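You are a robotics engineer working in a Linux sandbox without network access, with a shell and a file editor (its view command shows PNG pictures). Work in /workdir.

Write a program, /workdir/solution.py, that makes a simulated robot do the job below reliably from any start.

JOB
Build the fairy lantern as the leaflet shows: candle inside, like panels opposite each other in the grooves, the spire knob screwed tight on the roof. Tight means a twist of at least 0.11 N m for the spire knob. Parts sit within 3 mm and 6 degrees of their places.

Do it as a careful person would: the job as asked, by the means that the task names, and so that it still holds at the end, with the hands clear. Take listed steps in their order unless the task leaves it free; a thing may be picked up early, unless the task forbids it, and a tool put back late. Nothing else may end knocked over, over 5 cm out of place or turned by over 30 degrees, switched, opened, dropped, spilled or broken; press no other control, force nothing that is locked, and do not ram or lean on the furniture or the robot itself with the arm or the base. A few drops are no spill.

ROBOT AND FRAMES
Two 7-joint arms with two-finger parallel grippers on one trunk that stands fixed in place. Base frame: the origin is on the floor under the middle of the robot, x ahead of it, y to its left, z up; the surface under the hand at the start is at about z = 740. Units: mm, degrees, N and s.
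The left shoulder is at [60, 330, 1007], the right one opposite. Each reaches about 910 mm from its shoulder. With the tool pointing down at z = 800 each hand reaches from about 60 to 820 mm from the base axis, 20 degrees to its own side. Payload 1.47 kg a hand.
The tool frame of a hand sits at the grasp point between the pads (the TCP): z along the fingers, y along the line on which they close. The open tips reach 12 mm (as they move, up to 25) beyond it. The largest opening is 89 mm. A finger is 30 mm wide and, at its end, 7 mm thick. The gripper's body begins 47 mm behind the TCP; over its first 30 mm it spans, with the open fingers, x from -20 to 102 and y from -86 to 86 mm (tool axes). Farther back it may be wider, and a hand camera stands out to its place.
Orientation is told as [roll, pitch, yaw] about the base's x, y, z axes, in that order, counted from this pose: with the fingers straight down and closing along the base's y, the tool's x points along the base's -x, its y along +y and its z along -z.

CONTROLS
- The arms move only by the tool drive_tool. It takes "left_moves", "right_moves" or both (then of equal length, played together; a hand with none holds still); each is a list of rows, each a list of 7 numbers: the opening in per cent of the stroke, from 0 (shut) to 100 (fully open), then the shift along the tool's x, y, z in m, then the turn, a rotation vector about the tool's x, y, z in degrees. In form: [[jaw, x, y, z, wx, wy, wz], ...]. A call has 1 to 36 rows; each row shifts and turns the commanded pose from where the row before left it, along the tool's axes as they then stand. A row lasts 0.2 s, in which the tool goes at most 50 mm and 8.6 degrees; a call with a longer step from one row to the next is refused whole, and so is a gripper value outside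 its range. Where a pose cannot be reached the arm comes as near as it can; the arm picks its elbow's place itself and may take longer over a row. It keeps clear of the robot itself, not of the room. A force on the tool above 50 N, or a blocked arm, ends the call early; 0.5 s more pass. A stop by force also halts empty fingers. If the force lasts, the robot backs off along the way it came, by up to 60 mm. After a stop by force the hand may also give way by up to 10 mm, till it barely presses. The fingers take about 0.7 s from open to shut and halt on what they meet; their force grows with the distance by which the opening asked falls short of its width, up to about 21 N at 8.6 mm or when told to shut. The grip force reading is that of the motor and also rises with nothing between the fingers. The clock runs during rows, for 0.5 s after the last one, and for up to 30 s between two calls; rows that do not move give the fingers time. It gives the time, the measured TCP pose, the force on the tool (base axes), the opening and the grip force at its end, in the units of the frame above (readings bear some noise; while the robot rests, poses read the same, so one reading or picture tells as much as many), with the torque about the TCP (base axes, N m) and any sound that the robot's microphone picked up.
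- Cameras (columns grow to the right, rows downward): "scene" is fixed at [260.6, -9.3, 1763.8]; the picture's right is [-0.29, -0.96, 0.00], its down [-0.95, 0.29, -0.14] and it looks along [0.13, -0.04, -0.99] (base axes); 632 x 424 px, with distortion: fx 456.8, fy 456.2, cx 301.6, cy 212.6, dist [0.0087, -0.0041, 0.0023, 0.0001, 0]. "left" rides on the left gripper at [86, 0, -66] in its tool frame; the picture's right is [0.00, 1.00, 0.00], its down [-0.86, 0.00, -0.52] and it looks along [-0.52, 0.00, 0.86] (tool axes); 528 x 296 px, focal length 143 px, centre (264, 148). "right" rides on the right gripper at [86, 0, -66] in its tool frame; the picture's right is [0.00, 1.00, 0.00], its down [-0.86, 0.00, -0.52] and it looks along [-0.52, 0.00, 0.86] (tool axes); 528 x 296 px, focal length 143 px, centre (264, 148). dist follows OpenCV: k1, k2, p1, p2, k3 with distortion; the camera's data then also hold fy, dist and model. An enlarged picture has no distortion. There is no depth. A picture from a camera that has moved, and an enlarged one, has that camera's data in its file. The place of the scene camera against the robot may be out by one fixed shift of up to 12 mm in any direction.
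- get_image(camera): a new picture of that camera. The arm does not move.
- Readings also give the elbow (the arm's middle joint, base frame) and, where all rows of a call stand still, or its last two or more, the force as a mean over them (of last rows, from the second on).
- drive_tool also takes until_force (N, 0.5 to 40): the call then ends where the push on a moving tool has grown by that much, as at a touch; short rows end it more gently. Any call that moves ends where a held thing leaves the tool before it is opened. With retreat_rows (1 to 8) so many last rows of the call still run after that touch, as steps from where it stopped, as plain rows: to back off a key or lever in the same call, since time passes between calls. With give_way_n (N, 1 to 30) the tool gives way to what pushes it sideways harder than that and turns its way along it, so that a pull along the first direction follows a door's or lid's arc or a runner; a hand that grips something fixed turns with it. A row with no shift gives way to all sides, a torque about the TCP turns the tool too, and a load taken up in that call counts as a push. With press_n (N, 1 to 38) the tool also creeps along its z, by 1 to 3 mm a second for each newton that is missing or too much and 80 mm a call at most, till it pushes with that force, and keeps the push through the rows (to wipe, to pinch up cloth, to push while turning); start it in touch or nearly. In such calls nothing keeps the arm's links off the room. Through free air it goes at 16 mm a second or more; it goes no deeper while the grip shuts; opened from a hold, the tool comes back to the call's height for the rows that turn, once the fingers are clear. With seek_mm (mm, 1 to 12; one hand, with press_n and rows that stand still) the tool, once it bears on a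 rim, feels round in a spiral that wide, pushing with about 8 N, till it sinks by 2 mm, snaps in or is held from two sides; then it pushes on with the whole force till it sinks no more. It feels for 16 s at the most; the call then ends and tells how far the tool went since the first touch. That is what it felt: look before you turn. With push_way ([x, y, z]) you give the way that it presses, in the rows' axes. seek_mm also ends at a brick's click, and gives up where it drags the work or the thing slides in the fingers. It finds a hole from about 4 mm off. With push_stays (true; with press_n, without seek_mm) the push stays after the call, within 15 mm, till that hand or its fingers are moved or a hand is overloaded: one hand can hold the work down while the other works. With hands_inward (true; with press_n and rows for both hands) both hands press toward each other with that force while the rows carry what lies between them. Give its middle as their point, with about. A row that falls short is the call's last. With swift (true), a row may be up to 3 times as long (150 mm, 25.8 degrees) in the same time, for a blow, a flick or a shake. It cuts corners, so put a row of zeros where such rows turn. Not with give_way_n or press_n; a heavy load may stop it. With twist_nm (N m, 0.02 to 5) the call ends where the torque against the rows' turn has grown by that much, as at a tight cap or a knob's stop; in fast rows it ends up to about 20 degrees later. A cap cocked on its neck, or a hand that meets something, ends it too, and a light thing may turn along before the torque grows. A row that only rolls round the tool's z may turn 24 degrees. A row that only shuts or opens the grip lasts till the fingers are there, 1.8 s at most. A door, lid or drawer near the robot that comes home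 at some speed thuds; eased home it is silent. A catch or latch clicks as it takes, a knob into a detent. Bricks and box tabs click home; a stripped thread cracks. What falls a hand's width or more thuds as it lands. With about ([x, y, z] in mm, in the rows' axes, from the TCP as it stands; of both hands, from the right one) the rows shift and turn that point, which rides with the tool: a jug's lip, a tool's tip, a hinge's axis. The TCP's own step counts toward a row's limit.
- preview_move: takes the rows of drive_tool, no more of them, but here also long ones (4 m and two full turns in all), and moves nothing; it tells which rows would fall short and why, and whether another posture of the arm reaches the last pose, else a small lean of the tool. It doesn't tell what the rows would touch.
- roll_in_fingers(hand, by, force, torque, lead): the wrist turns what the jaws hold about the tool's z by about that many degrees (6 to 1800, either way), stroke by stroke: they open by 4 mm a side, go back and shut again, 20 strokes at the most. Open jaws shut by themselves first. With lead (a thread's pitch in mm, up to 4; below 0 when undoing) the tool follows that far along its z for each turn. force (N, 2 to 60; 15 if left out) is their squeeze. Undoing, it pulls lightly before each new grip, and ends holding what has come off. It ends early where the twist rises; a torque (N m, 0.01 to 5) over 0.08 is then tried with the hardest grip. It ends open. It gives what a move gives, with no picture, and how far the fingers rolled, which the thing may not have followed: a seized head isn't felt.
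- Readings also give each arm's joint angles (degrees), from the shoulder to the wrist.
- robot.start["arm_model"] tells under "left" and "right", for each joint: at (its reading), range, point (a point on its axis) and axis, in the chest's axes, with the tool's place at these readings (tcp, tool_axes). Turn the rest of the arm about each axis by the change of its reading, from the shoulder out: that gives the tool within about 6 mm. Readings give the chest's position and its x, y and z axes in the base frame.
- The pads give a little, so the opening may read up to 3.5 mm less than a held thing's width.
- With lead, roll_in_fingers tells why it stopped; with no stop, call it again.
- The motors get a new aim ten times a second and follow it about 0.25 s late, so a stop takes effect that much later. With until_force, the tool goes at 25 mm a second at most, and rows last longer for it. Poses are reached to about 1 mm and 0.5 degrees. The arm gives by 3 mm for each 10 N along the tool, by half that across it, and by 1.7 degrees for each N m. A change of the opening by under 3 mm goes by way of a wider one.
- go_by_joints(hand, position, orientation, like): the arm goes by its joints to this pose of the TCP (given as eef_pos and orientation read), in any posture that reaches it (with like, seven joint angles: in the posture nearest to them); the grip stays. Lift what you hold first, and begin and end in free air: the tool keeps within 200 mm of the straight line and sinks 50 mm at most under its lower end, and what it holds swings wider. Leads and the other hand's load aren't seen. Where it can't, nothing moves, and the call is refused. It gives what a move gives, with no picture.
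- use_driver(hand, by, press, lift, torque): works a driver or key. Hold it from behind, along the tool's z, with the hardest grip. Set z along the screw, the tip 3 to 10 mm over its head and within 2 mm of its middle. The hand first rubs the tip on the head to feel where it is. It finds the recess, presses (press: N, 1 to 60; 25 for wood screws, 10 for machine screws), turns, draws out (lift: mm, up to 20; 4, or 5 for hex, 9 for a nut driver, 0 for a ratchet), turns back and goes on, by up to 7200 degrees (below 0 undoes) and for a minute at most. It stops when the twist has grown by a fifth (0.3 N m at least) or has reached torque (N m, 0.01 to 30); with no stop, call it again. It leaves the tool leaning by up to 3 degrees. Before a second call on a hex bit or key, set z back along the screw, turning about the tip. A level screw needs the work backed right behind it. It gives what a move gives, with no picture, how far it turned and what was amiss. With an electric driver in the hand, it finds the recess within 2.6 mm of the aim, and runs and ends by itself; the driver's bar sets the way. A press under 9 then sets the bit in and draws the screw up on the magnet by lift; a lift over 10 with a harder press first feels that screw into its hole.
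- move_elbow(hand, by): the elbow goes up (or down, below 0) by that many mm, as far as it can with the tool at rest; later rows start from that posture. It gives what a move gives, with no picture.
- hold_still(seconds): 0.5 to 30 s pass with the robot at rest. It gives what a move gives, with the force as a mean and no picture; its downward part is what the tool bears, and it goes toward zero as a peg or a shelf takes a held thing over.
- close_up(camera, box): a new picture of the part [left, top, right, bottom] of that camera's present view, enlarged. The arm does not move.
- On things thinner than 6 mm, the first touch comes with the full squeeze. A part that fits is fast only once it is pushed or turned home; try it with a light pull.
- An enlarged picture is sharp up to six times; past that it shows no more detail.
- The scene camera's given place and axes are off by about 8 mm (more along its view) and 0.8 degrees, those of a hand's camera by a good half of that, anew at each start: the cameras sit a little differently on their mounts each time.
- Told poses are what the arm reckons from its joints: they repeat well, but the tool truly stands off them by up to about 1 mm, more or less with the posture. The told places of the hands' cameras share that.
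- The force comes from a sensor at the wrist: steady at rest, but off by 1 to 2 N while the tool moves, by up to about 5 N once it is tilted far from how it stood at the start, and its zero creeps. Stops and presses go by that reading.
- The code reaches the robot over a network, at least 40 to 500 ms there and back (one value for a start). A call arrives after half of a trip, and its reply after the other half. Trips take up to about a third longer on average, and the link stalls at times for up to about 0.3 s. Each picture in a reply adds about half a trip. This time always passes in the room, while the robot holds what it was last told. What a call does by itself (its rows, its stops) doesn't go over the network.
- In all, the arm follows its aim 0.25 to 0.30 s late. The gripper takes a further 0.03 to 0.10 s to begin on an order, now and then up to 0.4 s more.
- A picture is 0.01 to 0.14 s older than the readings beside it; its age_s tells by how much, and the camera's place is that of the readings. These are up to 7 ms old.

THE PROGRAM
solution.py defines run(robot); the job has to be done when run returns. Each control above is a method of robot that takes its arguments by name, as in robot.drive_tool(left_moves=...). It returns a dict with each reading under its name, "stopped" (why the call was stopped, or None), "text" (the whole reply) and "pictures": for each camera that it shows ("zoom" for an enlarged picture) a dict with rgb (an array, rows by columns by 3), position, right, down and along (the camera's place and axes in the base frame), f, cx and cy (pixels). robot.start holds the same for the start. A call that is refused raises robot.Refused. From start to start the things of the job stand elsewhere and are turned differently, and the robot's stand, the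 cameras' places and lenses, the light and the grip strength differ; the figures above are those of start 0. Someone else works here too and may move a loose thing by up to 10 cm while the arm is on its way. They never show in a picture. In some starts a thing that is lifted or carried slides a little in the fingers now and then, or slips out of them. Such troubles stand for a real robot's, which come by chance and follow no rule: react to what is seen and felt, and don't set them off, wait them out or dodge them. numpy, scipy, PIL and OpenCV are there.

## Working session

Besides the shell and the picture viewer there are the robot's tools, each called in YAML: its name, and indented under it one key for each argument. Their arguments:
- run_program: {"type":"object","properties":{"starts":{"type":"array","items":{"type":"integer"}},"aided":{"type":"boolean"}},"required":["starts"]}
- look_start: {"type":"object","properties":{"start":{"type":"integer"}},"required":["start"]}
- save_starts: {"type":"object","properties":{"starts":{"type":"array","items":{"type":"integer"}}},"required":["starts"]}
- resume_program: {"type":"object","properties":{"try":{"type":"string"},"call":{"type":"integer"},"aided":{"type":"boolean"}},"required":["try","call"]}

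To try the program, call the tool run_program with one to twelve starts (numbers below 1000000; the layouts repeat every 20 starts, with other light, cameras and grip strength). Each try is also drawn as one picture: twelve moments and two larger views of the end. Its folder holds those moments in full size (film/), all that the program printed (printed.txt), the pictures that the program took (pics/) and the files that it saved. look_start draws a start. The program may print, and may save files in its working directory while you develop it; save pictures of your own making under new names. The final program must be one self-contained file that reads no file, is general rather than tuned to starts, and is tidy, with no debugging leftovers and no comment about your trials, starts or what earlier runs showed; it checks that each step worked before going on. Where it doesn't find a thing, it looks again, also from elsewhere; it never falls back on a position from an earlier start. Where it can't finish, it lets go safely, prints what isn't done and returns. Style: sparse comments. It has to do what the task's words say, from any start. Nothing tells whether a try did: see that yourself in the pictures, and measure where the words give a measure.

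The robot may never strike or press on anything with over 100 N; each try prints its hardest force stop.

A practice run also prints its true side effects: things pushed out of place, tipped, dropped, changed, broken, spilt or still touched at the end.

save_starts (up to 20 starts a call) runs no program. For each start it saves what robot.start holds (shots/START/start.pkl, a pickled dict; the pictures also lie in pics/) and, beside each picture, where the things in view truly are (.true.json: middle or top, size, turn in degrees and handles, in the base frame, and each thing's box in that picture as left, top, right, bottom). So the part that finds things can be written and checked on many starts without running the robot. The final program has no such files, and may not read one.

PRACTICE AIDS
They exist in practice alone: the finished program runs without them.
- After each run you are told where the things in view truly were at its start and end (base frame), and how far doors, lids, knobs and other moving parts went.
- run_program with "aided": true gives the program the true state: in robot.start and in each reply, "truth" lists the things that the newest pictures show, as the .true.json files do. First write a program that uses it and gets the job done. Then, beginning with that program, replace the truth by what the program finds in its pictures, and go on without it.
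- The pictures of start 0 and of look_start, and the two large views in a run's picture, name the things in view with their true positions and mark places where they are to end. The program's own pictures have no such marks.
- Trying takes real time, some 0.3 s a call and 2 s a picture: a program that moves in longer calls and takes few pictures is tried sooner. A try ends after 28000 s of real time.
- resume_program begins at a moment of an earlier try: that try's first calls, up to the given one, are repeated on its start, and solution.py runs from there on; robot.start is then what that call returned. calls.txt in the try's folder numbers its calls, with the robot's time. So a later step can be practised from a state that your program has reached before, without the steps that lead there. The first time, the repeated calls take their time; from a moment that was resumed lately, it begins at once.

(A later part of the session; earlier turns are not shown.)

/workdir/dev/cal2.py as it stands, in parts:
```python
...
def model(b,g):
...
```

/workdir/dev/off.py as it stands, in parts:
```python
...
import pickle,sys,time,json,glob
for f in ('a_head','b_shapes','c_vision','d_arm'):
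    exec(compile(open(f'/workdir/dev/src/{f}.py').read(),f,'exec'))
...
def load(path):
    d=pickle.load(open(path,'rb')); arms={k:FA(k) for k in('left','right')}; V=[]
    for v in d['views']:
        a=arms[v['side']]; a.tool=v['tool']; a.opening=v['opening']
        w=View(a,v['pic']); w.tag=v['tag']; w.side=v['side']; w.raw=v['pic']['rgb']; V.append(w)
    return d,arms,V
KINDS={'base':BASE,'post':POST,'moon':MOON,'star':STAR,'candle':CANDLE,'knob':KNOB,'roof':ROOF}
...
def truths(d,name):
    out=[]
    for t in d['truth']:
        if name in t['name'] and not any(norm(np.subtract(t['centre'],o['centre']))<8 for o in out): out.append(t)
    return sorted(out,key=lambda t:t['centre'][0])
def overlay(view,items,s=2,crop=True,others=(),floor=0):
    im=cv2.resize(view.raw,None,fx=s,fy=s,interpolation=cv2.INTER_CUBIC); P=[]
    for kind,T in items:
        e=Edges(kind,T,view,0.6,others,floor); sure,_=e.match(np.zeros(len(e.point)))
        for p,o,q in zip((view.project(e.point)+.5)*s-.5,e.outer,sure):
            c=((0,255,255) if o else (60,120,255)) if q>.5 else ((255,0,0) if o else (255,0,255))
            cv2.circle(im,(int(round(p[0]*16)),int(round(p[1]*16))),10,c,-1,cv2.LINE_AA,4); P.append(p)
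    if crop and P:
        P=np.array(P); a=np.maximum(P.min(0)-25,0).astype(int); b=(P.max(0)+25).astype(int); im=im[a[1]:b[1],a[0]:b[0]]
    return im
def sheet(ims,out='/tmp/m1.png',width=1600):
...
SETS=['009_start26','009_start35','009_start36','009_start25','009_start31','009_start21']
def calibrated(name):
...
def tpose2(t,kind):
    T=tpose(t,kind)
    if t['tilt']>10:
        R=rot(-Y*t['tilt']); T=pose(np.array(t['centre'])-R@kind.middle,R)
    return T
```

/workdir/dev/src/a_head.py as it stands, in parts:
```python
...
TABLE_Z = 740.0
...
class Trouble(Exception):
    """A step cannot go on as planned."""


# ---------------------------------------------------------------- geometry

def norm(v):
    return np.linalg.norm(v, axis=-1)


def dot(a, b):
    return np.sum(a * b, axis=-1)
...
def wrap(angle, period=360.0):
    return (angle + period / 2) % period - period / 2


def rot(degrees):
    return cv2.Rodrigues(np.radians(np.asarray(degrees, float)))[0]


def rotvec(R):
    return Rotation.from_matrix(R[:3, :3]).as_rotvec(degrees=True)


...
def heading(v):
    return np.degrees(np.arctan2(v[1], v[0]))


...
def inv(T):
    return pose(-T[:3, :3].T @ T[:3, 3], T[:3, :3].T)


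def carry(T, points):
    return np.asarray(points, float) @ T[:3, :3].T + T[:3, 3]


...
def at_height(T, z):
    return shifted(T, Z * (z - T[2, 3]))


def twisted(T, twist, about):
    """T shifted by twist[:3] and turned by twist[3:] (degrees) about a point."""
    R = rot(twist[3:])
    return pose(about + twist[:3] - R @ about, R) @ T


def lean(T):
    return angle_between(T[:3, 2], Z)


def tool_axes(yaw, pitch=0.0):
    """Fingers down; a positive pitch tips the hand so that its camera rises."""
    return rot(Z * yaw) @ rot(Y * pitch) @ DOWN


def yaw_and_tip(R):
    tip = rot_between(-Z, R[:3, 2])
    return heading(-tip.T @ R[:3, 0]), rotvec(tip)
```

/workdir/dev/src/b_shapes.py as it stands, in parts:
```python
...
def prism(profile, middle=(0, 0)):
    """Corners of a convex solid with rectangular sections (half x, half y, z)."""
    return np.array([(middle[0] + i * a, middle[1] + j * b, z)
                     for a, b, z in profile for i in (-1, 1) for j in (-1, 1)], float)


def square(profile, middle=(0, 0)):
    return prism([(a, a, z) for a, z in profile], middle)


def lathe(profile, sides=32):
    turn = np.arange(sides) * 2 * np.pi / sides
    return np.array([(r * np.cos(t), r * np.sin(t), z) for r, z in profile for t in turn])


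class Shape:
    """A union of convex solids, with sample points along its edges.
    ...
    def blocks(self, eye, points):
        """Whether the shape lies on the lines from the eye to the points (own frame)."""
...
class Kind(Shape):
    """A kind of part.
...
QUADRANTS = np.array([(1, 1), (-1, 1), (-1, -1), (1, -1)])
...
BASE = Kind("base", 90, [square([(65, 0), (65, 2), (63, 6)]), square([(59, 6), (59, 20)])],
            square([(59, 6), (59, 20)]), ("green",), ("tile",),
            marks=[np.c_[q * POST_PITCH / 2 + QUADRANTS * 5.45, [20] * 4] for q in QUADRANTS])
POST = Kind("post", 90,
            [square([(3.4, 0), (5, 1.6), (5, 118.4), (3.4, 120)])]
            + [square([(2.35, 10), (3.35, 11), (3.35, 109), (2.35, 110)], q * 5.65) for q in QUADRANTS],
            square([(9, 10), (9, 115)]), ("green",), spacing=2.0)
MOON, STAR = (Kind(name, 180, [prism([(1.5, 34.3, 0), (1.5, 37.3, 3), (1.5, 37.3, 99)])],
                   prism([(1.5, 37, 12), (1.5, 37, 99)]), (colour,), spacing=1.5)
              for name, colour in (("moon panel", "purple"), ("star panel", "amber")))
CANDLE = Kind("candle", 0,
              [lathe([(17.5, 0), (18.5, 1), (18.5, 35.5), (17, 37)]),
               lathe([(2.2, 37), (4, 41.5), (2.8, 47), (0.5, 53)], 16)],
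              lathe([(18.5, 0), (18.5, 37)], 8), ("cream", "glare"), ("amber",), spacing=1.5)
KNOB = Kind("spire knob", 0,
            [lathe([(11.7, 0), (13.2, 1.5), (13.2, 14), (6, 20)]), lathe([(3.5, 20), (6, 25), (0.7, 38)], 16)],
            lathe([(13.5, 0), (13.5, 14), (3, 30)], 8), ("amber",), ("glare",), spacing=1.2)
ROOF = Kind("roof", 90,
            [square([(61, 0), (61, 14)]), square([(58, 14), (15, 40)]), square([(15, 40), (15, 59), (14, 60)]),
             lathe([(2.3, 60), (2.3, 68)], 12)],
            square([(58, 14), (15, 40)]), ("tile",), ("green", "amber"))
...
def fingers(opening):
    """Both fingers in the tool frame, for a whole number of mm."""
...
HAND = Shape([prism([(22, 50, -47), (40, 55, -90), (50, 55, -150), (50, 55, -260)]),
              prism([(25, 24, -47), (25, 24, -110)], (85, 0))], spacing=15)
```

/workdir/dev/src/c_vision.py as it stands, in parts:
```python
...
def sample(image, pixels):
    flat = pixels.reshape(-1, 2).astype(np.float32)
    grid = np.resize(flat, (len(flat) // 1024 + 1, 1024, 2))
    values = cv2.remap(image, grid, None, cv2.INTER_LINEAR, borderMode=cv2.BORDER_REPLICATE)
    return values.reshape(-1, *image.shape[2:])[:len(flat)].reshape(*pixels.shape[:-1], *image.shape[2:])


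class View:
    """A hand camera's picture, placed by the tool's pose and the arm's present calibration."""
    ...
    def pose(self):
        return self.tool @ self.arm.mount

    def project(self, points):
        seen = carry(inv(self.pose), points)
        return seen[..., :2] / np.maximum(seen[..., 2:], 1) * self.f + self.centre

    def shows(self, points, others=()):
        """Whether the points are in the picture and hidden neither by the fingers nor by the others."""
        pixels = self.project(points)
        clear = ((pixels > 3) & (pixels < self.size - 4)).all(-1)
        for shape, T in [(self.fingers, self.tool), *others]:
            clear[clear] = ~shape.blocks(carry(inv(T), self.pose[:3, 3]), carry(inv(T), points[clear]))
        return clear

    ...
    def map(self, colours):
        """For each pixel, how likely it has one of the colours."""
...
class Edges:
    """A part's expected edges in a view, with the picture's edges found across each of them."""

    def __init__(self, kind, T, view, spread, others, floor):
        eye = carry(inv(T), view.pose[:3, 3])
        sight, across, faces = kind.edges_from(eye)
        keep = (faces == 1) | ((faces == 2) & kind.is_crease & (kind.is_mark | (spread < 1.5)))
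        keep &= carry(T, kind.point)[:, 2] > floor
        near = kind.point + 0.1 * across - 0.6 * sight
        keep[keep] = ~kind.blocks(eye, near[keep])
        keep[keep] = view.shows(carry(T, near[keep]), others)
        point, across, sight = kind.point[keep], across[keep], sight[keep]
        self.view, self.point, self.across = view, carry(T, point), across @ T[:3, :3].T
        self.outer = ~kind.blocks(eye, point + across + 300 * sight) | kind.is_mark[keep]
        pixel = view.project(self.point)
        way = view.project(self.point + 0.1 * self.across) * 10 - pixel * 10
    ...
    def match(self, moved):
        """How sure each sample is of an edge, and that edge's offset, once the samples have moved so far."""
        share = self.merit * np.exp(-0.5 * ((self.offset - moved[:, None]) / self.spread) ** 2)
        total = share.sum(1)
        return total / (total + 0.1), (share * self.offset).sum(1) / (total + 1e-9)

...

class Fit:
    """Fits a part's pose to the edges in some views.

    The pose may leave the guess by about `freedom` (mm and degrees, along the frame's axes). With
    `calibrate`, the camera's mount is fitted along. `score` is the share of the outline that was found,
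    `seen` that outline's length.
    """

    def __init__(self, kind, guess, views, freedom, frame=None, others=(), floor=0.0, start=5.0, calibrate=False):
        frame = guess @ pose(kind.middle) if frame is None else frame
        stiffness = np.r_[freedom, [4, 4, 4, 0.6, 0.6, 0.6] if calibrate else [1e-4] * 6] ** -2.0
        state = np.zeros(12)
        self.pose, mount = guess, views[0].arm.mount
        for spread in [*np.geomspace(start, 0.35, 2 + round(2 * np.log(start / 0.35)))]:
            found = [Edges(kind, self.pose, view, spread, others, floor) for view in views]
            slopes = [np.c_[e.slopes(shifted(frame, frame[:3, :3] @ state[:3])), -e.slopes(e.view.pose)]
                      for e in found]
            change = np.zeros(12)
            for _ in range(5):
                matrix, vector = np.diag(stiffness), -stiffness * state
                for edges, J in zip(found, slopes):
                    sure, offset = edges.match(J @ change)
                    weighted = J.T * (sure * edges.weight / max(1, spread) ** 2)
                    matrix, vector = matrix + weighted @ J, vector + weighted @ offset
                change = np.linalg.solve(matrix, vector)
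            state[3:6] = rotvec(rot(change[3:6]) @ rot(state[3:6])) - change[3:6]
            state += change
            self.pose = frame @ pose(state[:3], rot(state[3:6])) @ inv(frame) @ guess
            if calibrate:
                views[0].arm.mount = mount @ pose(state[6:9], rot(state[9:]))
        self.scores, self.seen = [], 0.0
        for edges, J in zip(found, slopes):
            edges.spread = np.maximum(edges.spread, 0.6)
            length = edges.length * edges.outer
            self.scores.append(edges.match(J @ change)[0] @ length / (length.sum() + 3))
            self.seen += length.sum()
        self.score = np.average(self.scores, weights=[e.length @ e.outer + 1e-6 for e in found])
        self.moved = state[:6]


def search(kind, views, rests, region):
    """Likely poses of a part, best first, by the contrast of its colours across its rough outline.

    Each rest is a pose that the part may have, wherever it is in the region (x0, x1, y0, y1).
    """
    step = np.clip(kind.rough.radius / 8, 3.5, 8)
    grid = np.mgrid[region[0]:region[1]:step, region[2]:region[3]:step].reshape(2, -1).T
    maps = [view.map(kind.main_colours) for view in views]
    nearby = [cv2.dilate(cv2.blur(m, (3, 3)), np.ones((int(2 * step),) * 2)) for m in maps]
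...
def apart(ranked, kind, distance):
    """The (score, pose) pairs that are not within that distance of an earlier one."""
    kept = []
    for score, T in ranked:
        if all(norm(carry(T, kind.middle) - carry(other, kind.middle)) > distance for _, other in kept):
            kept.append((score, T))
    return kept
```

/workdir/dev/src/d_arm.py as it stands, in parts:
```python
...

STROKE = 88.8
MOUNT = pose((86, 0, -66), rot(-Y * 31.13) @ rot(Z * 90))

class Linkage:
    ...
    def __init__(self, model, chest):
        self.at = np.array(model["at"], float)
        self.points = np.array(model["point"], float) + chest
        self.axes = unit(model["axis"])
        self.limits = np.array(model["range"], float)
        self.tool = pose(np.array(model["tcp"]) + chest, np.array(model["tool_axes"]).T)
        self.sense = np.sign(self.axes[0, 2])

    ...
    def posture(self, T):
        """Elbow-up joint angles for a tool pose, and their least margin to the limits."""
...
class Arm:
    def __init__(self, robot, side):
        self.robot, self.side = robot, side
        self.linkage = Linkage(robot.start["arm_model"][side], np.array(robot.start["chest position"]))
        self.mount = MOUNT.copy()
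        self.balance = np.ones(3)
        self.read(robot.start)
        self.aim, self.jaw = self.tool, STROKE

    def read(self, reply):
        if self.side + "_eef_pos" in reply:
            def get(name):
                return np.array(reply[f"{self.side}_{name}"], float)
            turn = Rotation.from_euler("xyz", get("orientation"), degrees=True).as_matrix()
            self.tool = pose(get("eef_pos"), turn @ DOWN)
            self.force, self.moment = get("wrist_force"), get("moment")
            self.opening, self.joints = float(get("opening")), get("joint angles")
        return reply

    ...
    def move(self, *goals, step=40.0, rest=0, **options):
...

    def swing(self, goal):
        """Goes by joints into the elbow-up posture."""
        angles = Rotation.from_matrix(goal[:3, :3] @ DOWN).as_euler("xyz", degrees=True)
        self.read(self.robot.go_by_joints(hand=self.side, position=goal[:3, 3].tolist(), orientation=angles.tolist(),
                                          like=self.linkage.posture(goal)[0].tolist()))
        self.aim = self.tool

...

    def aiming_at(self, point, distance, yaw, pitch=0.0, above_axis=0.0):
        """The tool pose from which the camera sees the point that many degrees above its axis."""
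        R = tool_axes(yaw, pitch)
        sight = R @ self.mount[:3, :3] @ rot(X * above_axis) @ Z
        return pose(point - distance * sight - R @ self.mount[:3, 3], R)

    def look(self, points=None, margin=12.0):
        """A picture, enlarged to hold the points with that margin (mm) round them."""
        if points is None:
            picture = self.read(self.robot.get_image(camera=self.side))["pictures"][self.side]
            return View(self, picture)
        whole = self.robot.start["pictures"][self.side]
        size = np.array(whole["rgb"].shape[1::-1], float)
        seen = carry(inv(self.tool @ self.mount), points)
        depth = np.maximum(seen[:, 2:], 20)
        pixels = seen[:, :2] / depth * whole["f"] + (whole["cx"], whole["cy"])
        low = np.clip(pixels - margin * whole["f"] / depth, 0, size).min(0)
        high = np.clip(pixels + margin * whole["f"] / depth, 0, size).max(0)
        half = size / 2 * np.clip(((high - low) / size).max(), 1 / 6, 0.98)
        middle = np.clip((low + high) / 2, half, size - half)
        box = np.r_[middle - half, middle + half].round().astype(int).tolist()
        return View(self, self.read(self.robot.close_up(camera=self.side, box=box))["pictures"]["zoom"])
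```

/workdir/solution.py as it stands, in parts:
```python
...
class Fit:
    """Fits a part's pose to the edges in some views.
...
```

```bash
cd /workdir; cat > /tmp/t10.py <<'E'
exec(open('/workdir/dev/off.py').read())
from scipy.optimize import minimize
rng=np.random.default_rng(1)
D=[calibrated(n) for n in SETS]
def mk(n,p):
    K=KINDS[n]
    S={'candle':lambda:[lathe([(p[0]-p[1],0),(p[0],p[1]),(p[0],p[2]),(p[3],p[4])]),lathe([(p[5],p[4]),(p[6],p[7]),(p[8],p[9]),(p[10],53)],16)],
       'knob':lambda:[lathe([(p[0]-p[1],0),(p[0],p[1]),(p[0],p[2]),(p[3],p[4])]),lathe([(p[5],p[4]),(p[6],p[7]),(p[8],38)],16)],
       'roof':lambda:[square([(p[0],0),(p[0],p[1])]),square([(p[2],p[1]),(p[3],p[4])]),square([(p[5],p[4]),(p[5],p[6])]),lathe([(p[7],p[6]),(p[7],68)],12)],
       'moon':lambda:[prism([(p[0],34.3,0),(p[0],p[1],3),(p[0],p[1],99)])],
       'post':lambda:[square([(p[0]-p[1],0),(p[0],p[1]),(p[0],120-p[1]),(p[0]-p[1],120)])]+[square([(p[2]-p[3],10),(p[2],10+p[3]),(p[2],p[5]-p[3]),(p[2]-p[3],p[5])],q*p[4]) for q in QUADRANTS]}[n]()
    return Kind(n,K.symmetry,S,square([(5,0),(5,5)]),K.colours,spacing={'candle':1.5,'knob':1.2,'roof':2.5,'moon':1.5,'post':2}[n])
P0={'candle':[18.5,1,35.5,17,37,2.2,4,41.5,2.8,47,.5],'knob':[13.2,1.5,14,6,20,3.5,6,25,.7],'roof':[61,14,58,15,40,15,60,2.3],'moon':[1.5,37.3],'post':[5,1.6,3.35,1,5.65,110]}
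for n in sys.argv[1:]:
    K=KINDS[n]; cases=[]
    for d,arms,V,out,T0 in D:
        t=truths(d,n)[0]; vs=[v for v in V if v.tag==n]; G=tpose2(t,K); fl=771 if n=='moon' else 766 if n=='post' else 0
        b=max([Fit(K,twisted(G,rng.normal(size=6)*2,carry(G,K.middle)),vs,[10,10,10,20,20,20 if K.symmetry else .01],floor=fl) for i in range(8)],key=lambda f:f.score)
        cases.append((b.pose,vs,fl,t,out[vs[0].side].pose[:3,3]-T0[:3,3]))
    def cost(p,show=False):
        K2=mk(n,p); c=0
        for T,vs,fl,t,db in cases:
            F=Fit(K2,T,vs,[10,10,10,20,20,20 if K.symmetry else .01],floor=fl,start=.7)
            if show: print('   ',carry(F.pose,[0,0,K.height/2])-t['centre']-db,round(lean(F.pose),1),round(F.score,2))
            for v in vs:
                e=Edges(K2,F.pose,v,.5,(),fl); sure,off=e.match(np.zeros(len(e.point))); w=e.length*np.where(e.outer,1,.5)
                c-=(sure*np.exp(-.5*(off/.3)**2))@w/w.sum()
        return c/len(cases)/2
    p=np.array(P0[n],float); best=cost(p); print(n,'start',round(best,3))
    for step in (.8,.4,.4,.2,.2,.1):
        for i in range(len(p)):
            for sg in (1,-1):
                moved=False
                while True:
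                    q=p.copy(); q[i]+=sg*step
                    try: c=cost(q) if q[i]>.1 else 0
                    except Exception: c=0
                    if c<best-.001: p,best,moved=q,c,True
                    else: break
                if moved: break
    print(n,p,round(best,3)); cost(p,True)
E
(python3 /tmp/t10.py candle moon post > /tmp/o1 & python3 /tmp/t10.py knob roof > /tmp/o2; wait; cat /tmp/o1 /tmp/o2)
```

```text
candle start -0.53
candle [18.5  1.8 34.9 16.8 37.   2.2  4.  41.7  2.8 47.8  0.5] -0.611
    [ 0.75 -0.3   0.45] 90.7 0.72
    [ 0.44  0.69 -1.39] 19.1 0.82
    [ 0.16 -0.01  0.43] 90.7 0.74
    [0.6  0.14 0.49] 0.5 0.77
    [0.01 0.04 0.48] 0.6 0.82
    [-0.27 -0.32 -0.72] 0.1 0.85
moon start -0.787
moon [ 1.6 37.3] -0.824
    [0.27 0.18 1.05] 3.5 0.89
    [ 0.54 -0.1   0.69] 3.4 0.89
    [ 0.1  -0.19  0.75] 3.2 0.89
    [ 0.18 -0.06  0.3 ] 3.4 0.88
    [ 0.44 -0.24  0.99] 3.3 0.89
    [0.15 0.09 0.65] 3.1 0.89
post start -0.686
post [  5.     1.6    3.45   1.1    5.65 110.  ] -0.708
    [0.14 0.05 0.65] 0.2 0.88
    [0.14 0.05 0.42] 0.1 0.87
    [ 0.06 -0.17  0.12] 0.2 0.87
    [-0.41  0.08 -0.  ] 0.0 0.85
    [-0.05 -0.14  0.67] 0.1 0.85
    [-0.08 -0.08  0.57] 0.3 0.88
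knob start -0.539
knob [13.6  1.7 13.6  4.4 18.4  3.1  6.4 24.6  0.7] -0.671
    [ 0.16 -0.47  0.26] 34.7 0.83
    [-0.18  0.23  0.11] 0.1 0.77
    [-0.07 -0.69  0.13] 34.4 0.82
    [ 0.37 -0.15  1.16] 0.6 0.74
    [ 0.14 -0.48  0.52] 0.3 0.77
    [-0.27 -0.42  0.06] 0.1 0.84
roof start -0.525
roof [61.1 14.  58.2 15.8 40.  15.  59.2  2.3] -0.543
    [-0.16  0.27  0.43] 0.2 0.84
    [ 0.04  0.02 -0.25] 0.1 0.77
    [ 0.18 -0.43 -0.01] 0.4 0.79
    [ 0.65 -0.49  1.39] 0.4 0.76
    [ 0.23 -0.41  0.5 ] 0.4 0.81
    [-0.29 -0.57 -0.65] 0.2 0.8
```

```bash
cd /workdir; python3 - <<'E'
s=open('dev/src/b_shapes.py').read()
s=s.replace("lathe([(17.5, 0), (18.5, 1), (18.5, 35.5), (17, 37)])","lathe([(16.7, 0), (18.5, 1.8), (18.5, 35), (16.7, 37)])").replace("(4, 41.5), (2.8, 47)","(4, 41.7), (2.8, 47.8)")
s=s.replace("lathe([(11.7, 0), (13.2, 1.5), (13.2, 14), (6, 20)]), lathe([(3.5, 20), (6, 25), (0.7, 38)], 16)","lathe([(11.9, 0), (13.6, 1.7), (13.6, 13.6), (4.4, 18.4)]),\n             lathe([(3.1, 18.4), (6.4, 24.6), (0.7, 38)], 16)")
s=s.replace("prism([(1.5, 34.3, 0), (1.5, 37.3, 3), (1.5, 37.3, 99)])","prism([(1.6, 34.3, 0), (1.6, 37.3, 3), (1.6, 37.3, 99)])")
s=s.replace("(2.35, 10), (3.35, 11), (3.35, 109), (2.35, 110)","(2.4, 10), (3.4, 11), (3.4, 109), (2.4, 110)")
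open('dev/src/b_shapes.py','w').write(s)
E
cat > /tmp/t11.py <<'E'
exec(open('/workdir/dev/off.py').read())
ims=[]
for name in ('009_start21','009_start31'):
    d,arms,V,out,T0=calibrated(name)
    t=truths(d,'roof')[0]; vs=[v for v in V if v.tag=='roof']
    F=Fit(ROOF,tpose2(t,ROOF),vs,[10]*6)
    v=vs[0]; v.raw=np.clip((v.raw/255.)**.6*255,0,255).astype(np.uint8)
    ims.append(overlay(v,[(ROOF,F.pose)],s=4))
sheet(ims,width=2000)
E
python3 /tmp/t11.py
```

```text
(no output)
```

View /tmp/m1.png

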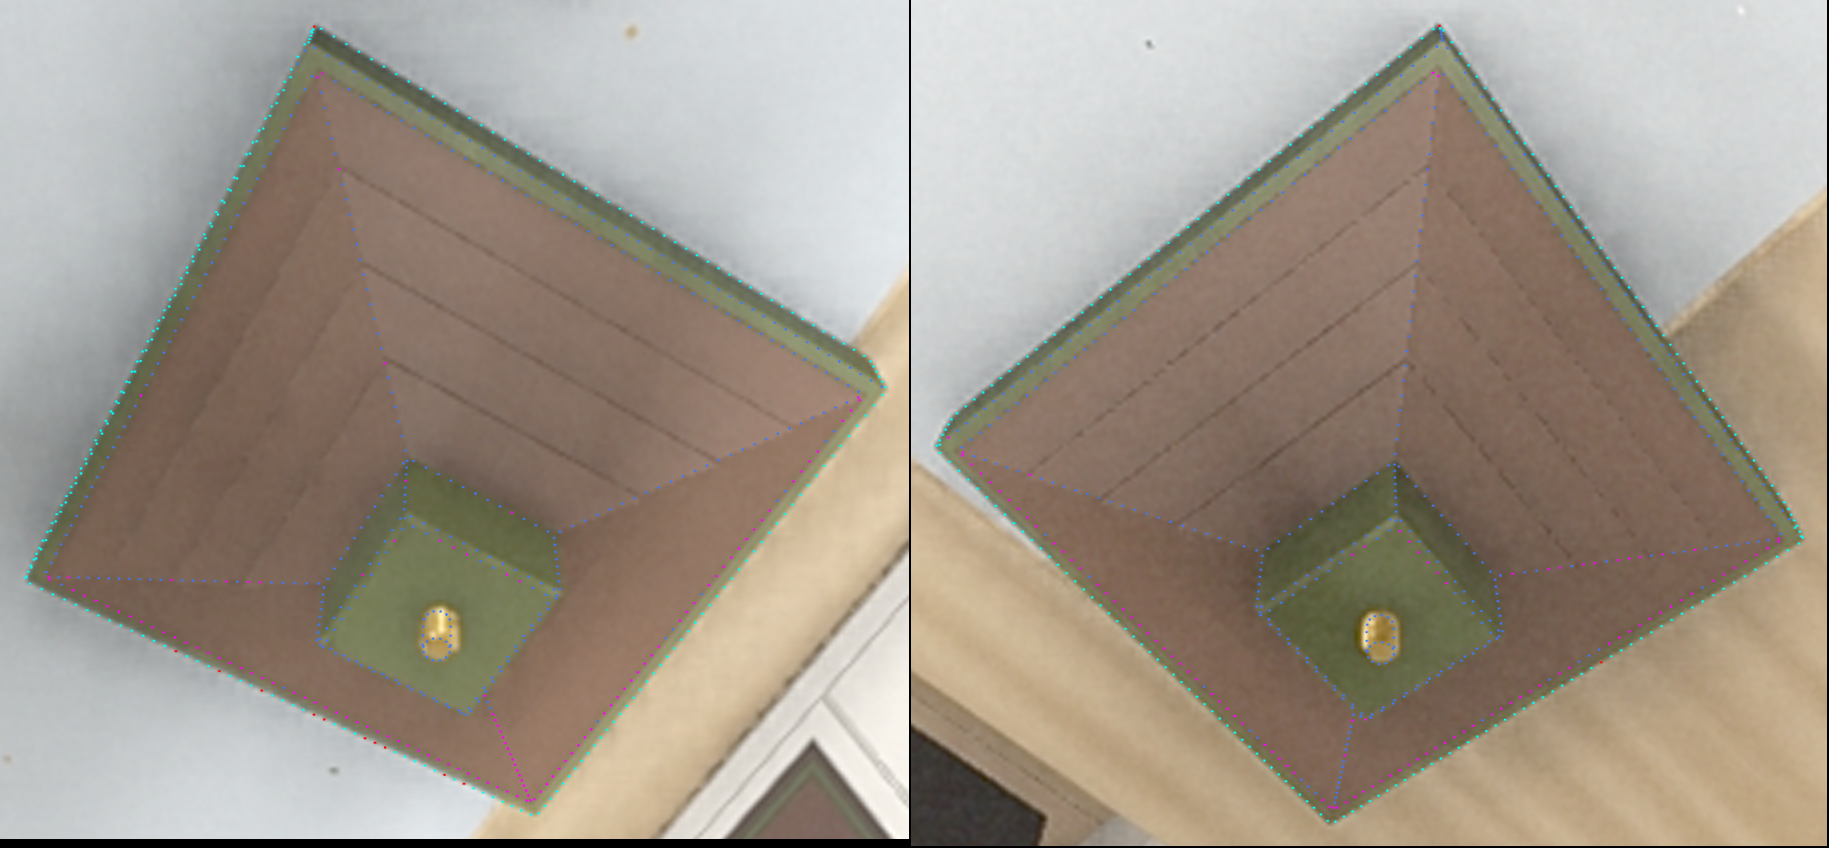

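```bash
cd /workdir; python3 - <<'E'
s=open('dev/src/b_shapes.py').read()
s=s.replace("square([(15, 40), (15, 59), (14, 60)]),\n             lathe([(2.3, 60), (2.3, 68)], 12)]","square([(15, 40), (15, 59.4), (14.4, 60)]),\n             lathe([(3, 60), (3, 67), (2.2, 68)], 12)]")
s+='''COLUMN = Shape([lathe([(70, 0), (70, 340)], 12)], spacing=30)
'''
open('dev/src/b_shapes.py','w').write(s)

s=open('dev/src/c_vision.py').read()
s=s.replace("def __init__(self, kind, T, view, spread, others, floor):","def __init__(self, kind, T, view, spread, others, sunk):").replace("keep &= carry(T, kind.point)[:, 2] > floor","keep &= kind.point[:, 2] >= sunk")
a=s.index('class Fit:');b=s.index('def search')
s=s[:a]+'''class Fit:
    """Fits a part's pose to the edges in some views.

    The pose may leave the guess by about `freedom` (mm and degrees, along the frame's axes); the search
    begins `begin` away from it. The lowest `sunk` mm of the part are taken as hidden. With `calibrate`, the
    camera's mount is fitted too. `score` is the share of the outline that was found, `seen` its length.
    """

    def __init__(self, kind, guess, views, freedom, frame=None, others=(), sunk=0.0,
                 begin=np.zeros(6), spread=5.0, calibrate=False):
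        frame = guess @ pose(kind.middle) if frame is None else frame
        stiffness = np.r_[freedom, [5, 5, 5, 0.6, 0.6, 0.6] if calibrate else [1e-4] * 6] ** -2.0
        state, mount = np.r_[begin, np.zeros(6)], views[0].arm.mount

        def placed():
            return frame @ pose(state[:3], rot(state[3:6])) @ inv(frame) @ guess

        for spread in np.geomspace(spread, 0.35, 2 + round(2 * np.log(spread / 0.35))):
            found = [Edges(kind, placed(), view, spread, others, sunk) for view in views]
            slopes = [np.c_[e.slopes(frame @ pose(state[:3])), -e.slopes(e.view.pose)] for e in found]
            change = np.zeros(12)
            for _ in range(5):
                matrix, vector = np.diag(stiffness), -stiffness * state
                for edges, J in zip(found, slopes):
                    sure, offset = edges.match(J @ change)
                    weighted = J.T * (sure * edges.weight / max(1, spread) ** 2)
                    matrix, vector = matrix + weighted @ J, vector + weighted @ offset
                change = np.linalg.solve(matrix, vector)
            turn = rotvec(rot(change[3:6]) @ rot(state[3:6]))
            state += change
            state[3:6] = turn
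            if calibrate:
                views[0].arm.mount = mount @ pose(state[6:9], rot(state[9:]))
        self.guess, self.pose, self.moved = guess, placed(), state[:6]
        matched, outline = [], []
        for edges, J in zip(found, slopes):
            edges.spread = np.maximum(edges.spread, 0.6)
            matched.append(edges.match(J @ change)[0] @ (edges.length * edges.outer))
            outline.append(edges.length @ edges.outer)
        self.scores, self.seen = np.divide(matched, np.add(outline, 3)), sum(outline)
        self.score = sum(matched) / (self.seen + 15)


KICKS = np.array([(1, 0, 0, 0, 1, 1), (0, 1, 0, -1, 0, -1), (0, 0, 1, 1, -1, 0)])


def best_fit(kind, guesses, views, freedom, **options):
    """The best fit from several guesses, shaken to get off edges that only look right."""
    best = max((Fit(kind, guess, views, freedom, **options) for guess in guesses), key=lambda fit: fit.score)
    options["spread"] = 1.4
    for kick in np.r_[KICKS, -KICKS] * np.minimum(freedom, 2.0):
        trial = Fit(kind, best.guess, views, freedom, begin=best.moved + kick, **options)
        if trial.score > best.score + 0.01:
            best = trial
    return best


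'''+s[b:]
open('dev/src/c_vision.py','w').write(s)

s=open('dev/src/d_arm.py').read()
s=s.replace('''        self.limits = np.array(model["range"], float)
''','''        self.limits = np.array(model["range"], float)
        self.limits[3, 0] = STRAIGHT_ELBOW
''').replace("STROKE = 88.8\n","STROKE, STRAIGHT_ELBOW = 88.8, 23.0\n")
s=s.replace('''        self.aim, self.jaw = self.tool, STROKE
''','''        self.aim, self.jaw = self.tool, STROKE
        self.load, self.hold, self.parked = None, None, False
        self.outward = np.sign(self.linkage.points[0, 1])
''')
s=s.replace('''self.opening, self.joints = float(get("opening")), get("joint angles")''','''self.opening, self.joints, self.elbow = float(get("opening")), get("joint angles"), get("elbow")''')
s=s.replace('''    def swing(self, goal):''','''    def off(self, goal):
        """How far the tool is from a pose, a degree counting as 1.5 mm."""
        return max(norm(self.tool[:3, 3] - goal[:3, 3]), 1.5 * norm(rotvec(inv(goal) @ self.tool)))

    def settle(self, goal, step=15.0):
        """A short free move, repeated against what the joints' friction leaves over."""
        stopped = self.move(goal, step=step, rest=3)
        for _ in range(2):
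            if not stopped and self.off(goal) > 0.4:
                self.aim = self.tool
                stopped = self.move(goal, rest=2)
        return stopped

    def tuck_elbow(self):
        if (self.elbow[1] - self.linkage.points[0, 1]) * self.outward > 110:
            self.read(self.robot.move_elbow(hand=self.side, by=80))

    def swing(self, goal):''')
a=s.index('    def aiming_at');b=s.index('    def look(')
s=s[:a]+'''    def aiming_at(self, point, distance, yaw, pitch=0.0):
        """The tool pose that puts the point in the middle of the picture."""
        R = tool_axes(yaw, pitch)
        return pose(point - R @ carry(self.mount, Z * distance), R)

'''+s[b:]
s=s.replace('''    def look(self, points=None, margin=12.0):''','''    def look(self, points, margin=12.0):''').replace('''        if points is None:
            picture = self.read(self.robot.get_image(camera=self.side))["pictures"][self.side]
            return View(self, picture)
''','')
open('dev/src/d_arm.py','w').write(s)
E
cat > dev/src/e_bench.py <<'E'


# ---------------------------------------------------------------- the bench

HIGH = 1090.0
BENCH = (120, 780, -600, 560)
STATIONS = {"left": ((500, 380), (350, 230), (500, 80)), "right": ((430, -370), (500, -220), (360, -70))}
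NUMBERS = {ROOF: 1, POST: 4, MOON: 2, STAR: 2, KNOB: 1, CANDLE: 1}
RACK_DEPTH = {POST: 11.0, MOON: 17.0, STAR: 17.0}
FOUND = 0.5


class Part:
    """A part where it was last seen; `place` is where it belongs on the base, once it is built in."""

    def __init__(self, kind, T):
        self.kind, self.pose, self.place = kind, T, None

    @property
    def middle(self):
        return carry(self.pose, self.kind.middle)

    @property
    def corners(self):
        return carry(self.pose, self.kind.corners)


def gap(a, A, b, B):
    """About the distance between two placed shapes."""
    rough = norm(carry(A, a.middle) - carry(B, b.middle)) - a.radius - b.radius
    if rough > 60:
        return rough
    between = inv(A) @ B
    return min(a.distance(carry(between, b.point)).min(), b.distance(carry(inv(between), a.point)).min())


def turned_over(kind, T, tilt, count):
    """An upright pose tilted in `count` directions about the part's body."""
    body = carry(T, kind.rough.middle)
    return [twisted(T, np.r_[0, 0, 0, rot(Z * 360 * k / count) @ X * tilt], body) for k in range(count)]


class Bench:
    """Knows what stands where, and takes the arms about between it."""

    def __init__(self, robot):
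        self.robot, self.arms = robot, [Arm(robot, "left"), Arm(robot, "right")]
        self.base, self.parts, self.board_z = None, [], TABLE_Z
        feet = [arm.linkage.points[0, :2] for arm in self.arms] + [(-40, 0)]
        self.fixtures = [(COLUMN, pose((*foot, TABLE_Z))) for foot in feet]

    def others(self, *but):
        for arm in self.arms:
            if arm.load:
                arm.load.pose = arm.tool @ arm.hold
        return [(part.kind, part.pose) for part in self.parts if part not in but]

    # ------------------------------------------------------------ moving

    def cost(self, arm, T, opening, but=None):
        """How awkward a tool pose is: near a joint's limit, near an obstacle, or with the camera outward."""
        hand = (fingers(round(opening)), HAND)
        gaps = [min(gap(piece, T, shape, S) for piece in hand)
                for shape, S in self.others(but, arm.load) + self.fixtures]
        gaps = np.array(gaps + [min(carry(T, piece.corners)[:, 2].min() for piece in hand) - TABLE_Z])
        margin = arm.linkage.posture(T)[1]
        outward = norm((T @ arm.mount)[:2, 3] - self.base.pose[:2, 3]) - norm(T[:2, 3] - self.base.pose[:2, 3])
        across = max(0, -arm.outward * arm.linkage.bearing(T) - 55)
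        return (20 * np.exp(-np.maximum(gaps, 0) / 8).sum() + (max(0, 45 - margin) / 6) ** 2 + 0.04 * outward
                + (across / 6) ** 2 + 1000 * (gaps.min() < 0 or margin < 10))

    def travel_height(self, arm, goal):
        start, top = arm.aim, TABLE_Z + 100
        way = start[:2, 3] + np.linspace(0, 1, 20)[:, None] * (goal[:2, 3] - start[:2, 3])
        for kind, T in self.others(arm.load):
            if norm(way - T[:2, 3]).min() < 190:
                top = max(top, carry(T, kind.corners)[:, 2].max())
        carried = [fingers(0).corners, HAND.corners] + ([carry(arm.hold, arm.load.kind.corners)] if arm.load else [])
        hang = max((-np.vstack(carried) @ T[2, :3]).max() for T in (start, goal))
        return max(start[2, 3], goal[2, 3], top + hang + 22)

    def travel(self, arm, goal):
        """Up, across and down, with the other arm out of the way."""
        for other in self.arms:
            if other is not arm and not other.parked:
                self.park(other)
        arm.parked = False
        self.cross(arm, goal)

    def cross(self, arm, goal):
        height = self.travel_height(arm, goal)
        stopped = arm.move(at_height(arm.aim, height), at_height(goal, height), goal, rest=3,
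                           step=30 if arm.load else 45)
        self.check_grip(arm)
        if stopped or arm.off(goal) > 8:
            arm.aim, height = arm.tool, max(height + 50, HIGH - 40)
            arm.move(at_height(arm.aim, height))
            arm.swing(at_height(goal, height))
            if arm.move(goal, rest=3) or arm.off(goal) > 8:
                raise Trouble(f"the {arm.side} arm does not reach its goal")
            self.check_grip(arm)
        arm.tuck_elbow()

    def check_grip(self, arm):
        if arm.load and arm.opening < 1.2:
            self.others()
            part, arm.load = arm.load, None
            raise Lost(part, "slipped out of the fingers")

    def parking(self, arm):
        if arm.outward > 0:
            return pose((430, 620, HIGH), tool_axes(180))
        return pose((520, min(-340, self.base.pose[1, 3] - 430) if self.base else -340, HIGH), tool_axes(180))

    def park(self, arm):
        self.cross(arm, self.parking(arm))
        arm.parked = True

    def wake(self):
        for arm in self.arms:
            arm.move(at_height(arm.tool, HIGH))
            arm.swing(self.parking(arm))
            arm.parked = True

    # ------------------------------------------------------------ looking

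    def survey(self):
        """Pictures of the whole bench from above."""
        views = []
        for arm in self.arms:
            arm.jaw = STROKE
            for x, y in STATIONS[arm.side]:
                self.travel(arm, arm.aiming_at(np.array([x, y, TABLE_Z]), 430, 90, 30))
                views.append(arm.look(prism([(330, 200, TABLE_Z)], (450, y - 20)), 0))
        return views

    def viewpoints(self, arm, part, count, distance=270.0):
        """Tool poses that show a part from different sides."""
        options, others = [], self.others(part, arm.load)
        for yaw in range(0, 360, 30):
            T = arm.aiming_at(part.middle, distance, yaw + 15)
            eye, points = (T @ arm.mount)[:3, 3], carry(part.pose, part.kind.rough.point)
            hidden = np.zeros(len(points), bool)
            for shape, S in others:
                hidden |= shape.blocks(carry(inv(S), eye), carry(inv(S), points))
            turn = abs(wrap(yaw - yaw_and_tip(arm.aim)[0]))
            options.append((self.cost(arm, T, STROKE) + 20 * hidden.mean() + 0.01 * turn, yaw, T))
        chosen = []
        for cost, yaw, T in sorted(options, key=lambda option: option[0]):
            if cost < 1000 and all(abs(wrap(yaw - earlier)) >= 60 for earlier, _ in chosen):
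                chosen.append((yaw, T))
        if not chosen:
            raise Trouble(f"the {part.kind.name} cannot be seen from near")
        return [T for _, T in chosen[:count]]

    def rests(self, kind):
        """The poses in which a loose part may rest, apart from where."""
        if kind.symmetry == 0:
            upright = [pose(Z * z) for z in (TABLE_Z, self.board_z)]
            return upright + [T for rest in upright for T in turned_over(kind, rest, 90, 6)]
        z = self.board_z + (2 if kind in RACK_DEPTH else 0)
        return [pose(Z * z, rot(Z * yaw)) for yaw in range(-kind.symmetry // 2, kind.symmetry // 2, 30 if kind is POST else 10)]

    def recognise(self, kind, guess, views, but=None):
        """The best fit of a loose part near a guess; a round one may also be tilted or lying."""
        views = [view for view in views if view.shows(carry(guess, kind.rough.corners)).mean() > 0.4] or views
        options = dict(others=self.others(but), sunk=RACK_DEPTH.get(kind, 0))
        freedom = [10, 10, 10, 20, 20, 1e-3] if kind.symmetry == 0 else [10, 10, 5, 4, 4, 15]
        fit = best_fit(kind, [guess], views, freedom, **options)
        if kind.symmetry == 0 and fit.score < 0.72:
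            upright = pose(carry(guess, kind.rough.middle) - kind.rough.middle)
            guesses = [fit.pose, upright, *turned_over(kind, upright, 35, 6), *turned_over(kind, upright, 90, 10)]
            fit = best_fit(kind, guesses, views, freedom, **options)
        return fit

    def spot(self, kind, views, count, region=BENCH, but=None):
        """The poses of up to `count` parts of a kind that are not known yet, best first."""
        known = self.others(but)
        candidates = [T for _, T in search(kind, views, self.rests(kind), region)
                      if all(shape.distance(carry(inv(S) @ T, [kind.rough.middle]))[0] > 6 for shape, S in known)]
        fits = [self.recognise(kind, T, views, but) for T in candidates[:count + 2]]
        ranked = sorted(((fit.score, fit.pose) for fit in fits if fit.score > FOUND), key=lambda entry: -entry[0])
        return [T for _, T in apart(ranked, kind, 15)[:count]]

    def take_stock(self, views):
        for kind, number in NUMBERS.items():
            missing = number - sum(part.kind is kind for part in self.parts)
            if missing:
                self.parts += [Part(kind, T) for T in self.spot(kind, views, missing)]

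    def examine(self, arm, part):
        """Measures a loose part from near; returns the views."""
        arm.jaw, views = STROKE, []
        for T in self.viewpoints(arm, part, 2):
            self.travel(arm, T)
            views.append(arm.look(part.corners, 25))
        fit = self.recognise(part.kind, part.pose, views, part)
        if fit.scores.min() < FOUND:
            raise Lost(part, "is not where it was")
        part.pose = fit.pose
        return views

    def find_again(self, part):
        """Looks round where a part was, then over the whole bench."""
        arm = min(self.arms, key=lambda arm: abs(part.middle[1] - 0.8 * arm.linkage.points[0, 1]) + 200 * bool(arm.load))
        arm.jaw = arm.jaw if arm.load else STROKE
        (x, y), views = part.middle[:2], []
        part.pose = at_height(pose(part.pose[:3, 3]), self.board_z)
        for T in self.viewpoints(arm, part, 2, distance=330):
            self.travel(arm, T)
            views.append(arm.look(prism([(130, 130, self.board_z + 20)], (x, y)), 10))
        found = self.spot(part.kind, views, 1, (x - 160, x + 160, y - 160, y + 160), part)
        found = found or self.spot(part.kind, self.survey(), 1, but=part)
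        if not found:
            self.parts.remove(part)
            raise Trouble(f"a {part.kind.name} is nowhere to be seen")
        part.pose = found[0]

    # ------------------------------------------------------------ getting to know the bench

    def explore(self):
        self.wake()
        for _ in range(2):
            views = self.survey()
            for arm in self.arms:
                arm.balance = board_balance([view for view in views if view.arm is arm])
            self.board_z = TABLE_Z + 8
            found = self.spot(BASE, views, 1)
            if found:
                break
        else:
            raise Trouble("the base is nowhere to be seen")
        self.base = Part(BASE, found[0])
        self.parts.append(self.base)
        for arm in self.arms[::-1]:
            self.calibrate(arm, [view for view in views if view.arm is arm])
        self.board_z = self.base.pose[2, 3]
        self.take_stock(views)
        self.fixtures.append(find_board(views, self.base.pose))
        for part in self.parts:
            if part.kind in RACK_DEPTH:
                stand = prism([(30, 25 + part.kind.corners[:, 1].max() / 2, z) for z in (-5, RACK_DEPTH[part.kind])])
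                self.fixtures.append((Shape([stand], spacing=10), part.pose))

    def calibrate(self, arm, far_views):
        """Finds how the camera sits on the hand, from views of the base at many turns of the wrist."""
        for _ in range(3):
            top, views = carry(self.base.pose, Z * BASE.height), []
            bearing = arm.linkage.bearing(pose(top))
            for turn, pitch, distance in ((45, 0, 220), (130, 0, 85), (130, 30, 140),
                                          (230, 30, 140), (225, 0, 220), (310, 0, 85)):
                R = tool_axes(bearing + arm.outward * turn, pitch)
                self.travel(arm, pose(top - distance * R[:, 2], R))
                views.append(arm.look(self.base.corners, 20))
            level = pose(self.base.pose[:3, 3], rot(Z * wrap(heading(self.base.pose[:3, 0]), 90)))
            arm.mount = MOUNT
            fit = Fit(BASE, level, views, [20, 20, 10, 0.1, 0.1, 10], spread=7, calibrate=True)
            if fit.scores.min() > FOUND:
                self.base.pose = Fit(BASE, fit.pose, views + far_views, [5, 5, 5, 0.1, 0.1, 5],
                                     spread=2, calibrate=True).pose
                return
            arm.mount = MOUNT
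            self.find_again(self.base)
        raise Trouble(f"the {arm.side} camera does not show the base well")


def board_balance(views):
    """Channel gains that make the board grey: it is the bluest of the bright things."""
    pixels = np.vstack([view.rgb[::3, ::3].reshape(-1, 3) for view in views]) + 1
    pixels = pixels[(pixels.min(1) > np.percentile(pixels.min(1), 60)) & (pixels.max(1) < 250)]
    blueness = pixels[:, 2] / pixels[:, 0]
    pixels = pixels[blueness > 0.96 * np.percentile(blueness, 90)]
    return np.median(pixels[:, 1:2] / pixels, axis=0)


def find_board(views, base):
    """The board as a box: the bright grey patch round the base."""
    step, z = 2.0, base[2, 3]
    grid = np.mgrid[BENCH[0]:BENCH[1]:step, BENCH[2]:BENCH[3]:step, z:z + 1].transpose(1, 2, 3, 0)[:, :, 0]
    votes = np.zeros(grid.shape[:2])
    for view in views:
        pixels = view.project(grid)
        inside = ((pixels > 0) & (pixels < view.size - 1)).all(-1)
        bright = sample(view.rgb[..., 2], pixels) > 0.55 * np.median(view.rgb[..., 0])
        votes += inside * bright * (sample(view.map(("grey",)), pixels) - 0.5)
    _, labels = cv2.connectedComponents(cv2.morphologyEx((votes > 0.1).astype(np.uint8), cv2.MORPH_OPEN, np.ones((3, 3))))
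    near = labels[(norm(grid - base[:3, 3]) < 130) & (labels > 0)]
    patch = grid[labels == np.bincount(near, minlength=1).argmax()][:, :2]
    middle, size, angle = cv2.minAreaRect(patch.astype(np.float32))
    box = prism([(size[0] / 2 + 3, size[1] / 2 + 3, height) for height in (TABLE_Z - 5, z)])
    return Shape([box], spacing=4), pose((*middle, 0), rot(Z * angle))
E
python3 - <<'E'
s=open('/workdir/dev/src/a_head.py').read()
s=s.replace('''    """A step cannot go on as planned."""
''','''    """A step cannot go on as planned."""


class Lost(Trouble):
    """A part has to be looked for again."""

    def __init__(self, part, why):
        super().__init__(f"a {part.kind.name} {why}")
        self.part = part
''')
open('/workdir/dev/src/a_head.py','w').write(s)
s=open('/workdir/dev/off.py').read()
s=s.replace("'d_arm'):","'d_arm','e_bench'):").replace("start=6","spread=6").replace("start=2","spread=2").replace("floor=0","sunk=0").replace("others,floor)","others,sunk)")
open('/workdir/dev/off.py','w').write(s)
E
cat > /tmp/t12.py <<'E'
exec(open('/workdir/dev/off.py').read())
for name in SETS:
    d,arms,V,out,T0=calibrated(name)
    sv=[v for v in V if v.tag=='survey']
    class R: start=d['start']
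    B=Bench(R); t=time.time()
    print(name,[(a.balance/board_balance([v for v in sv if v.arm is a])) for a in arms.values()],end=' ')
    B.board_z=748; f=B.spot(BASE,sv,1); print(f[0][:3,3]-T0[:3,3])
    B.base=Part(BASE,out['left'].pose); B.parts.append(B.base); B.board_z=B.base.pose[2,3]
    B.take_stock(sv); s=''
    for p in B.parts[1:]:
        n=[k for k,v in KINDS.items() if v is p.kind][0]; tr=min(truths(d,n),key=lambda x:norm(p.middle-x['centre']))
        s+=f"{n} {norm(p.middle-tr['centre']):.0f}/{lean(p.pose)-tr['tilt']:.0f} "
    sh,T=find_board(sv,B.base.pose); c=carry(T,sh.corners)-T0[:3,3]
    print('   ',len(B.parts),s,c.min(0).round(),c.max(0).round(),round(time.time()-t,1))
    t=time.time(); [B.cost(B.arms[0],pose((400,0,900),tool_axes(y)),40) for y in range(0,360,36)]; 
print((time.time()-t)/10)
E
python3 /tmp/t12.py
```

```text
009_start26 [array([1., 1., 1.], dtype=float32), array([1., 1., 1.], dtype=float32)] [0.35 0.47 2.39]
    12 roof 2/1 post 2/1 post 4/1 post 2/0 post 1/1 moon 2/1 moon 1/-1 star 1/0 star 1/-1 knob 2/-0 candle 3/-1  [-168. -326.  -16.] [148. 328.   1.] 26.0
009_start35 [array([1., 1., 1.], dtype=float32), array([1., 1., 1.], dtype=float32)] [-0.49 -0.18  2.29]
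    12 roof 2/0 post 1/0 post 1/0 post 3/2 post 4/2 moon 1/0 moon 2/-0 star 1/0 star 2/0 knob 3/3 candle 1/-0  [-168. -328.  -16.] [148. 328.   1.] 23.7
009_start36 [array([1., 1., 1.], dtype=float32), array([1., 1., 1.], dtype=float32)] [0.3  0.45 0.35]
    12 roof 3/0 post 1/0 post 1/0 post 2/0 post 2/0 moon 1/-1 moon 1/-1 star 1/-0 star 1/-0 knob 4/1 candle 4/1  [-168. -328.  -16.] [148. 328.   0.] 28.3
009_start25 [array([1., 1., 1.], dtype=float32), array([1., 1., 1.], dtype=float32)] [ 1.76  2.64 -4.79]
    12 roof 3/0 post 1/1 post 2/3 post 3/1 post 5/0 moon 2/0 moon 1/-1 star 2/0 star 2/-0 knob 2/5 candle 4/0  [-170. -327.  -16.] [150. 329.   0.] 27.6
009_start31 [array([1., 1., 1.], dtype=float32), array([1., 1., 1.], dtype=float32)] [-1.03 -0.21  2.95]
    12 roof 2/2 post 2/0 post 1/1 post 2/1 post 2/0 moon 1/0 moon 2/-1 star 6/1 star 11/1 knob 3/12 candle 2/9  [-170. -328.  -16.] [148. 328.  -2.] 25.4
009_start21 [array([1., 1., 1.], dtype=float32), array([1., 1., 1.], dtype=float32)] [ 0.94  1.63 -3.09]
    12 roof 1/0 post 2/0 post 1/0 post 2/0 post 2/0 moon 2/-0 moon 3/-0 star 1/-1 star 2/-0 knob 1/1 candle 2/1  [-168. -328.  -16.] [146. 328.   1.] 25.3
0.0028542518615722657
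```

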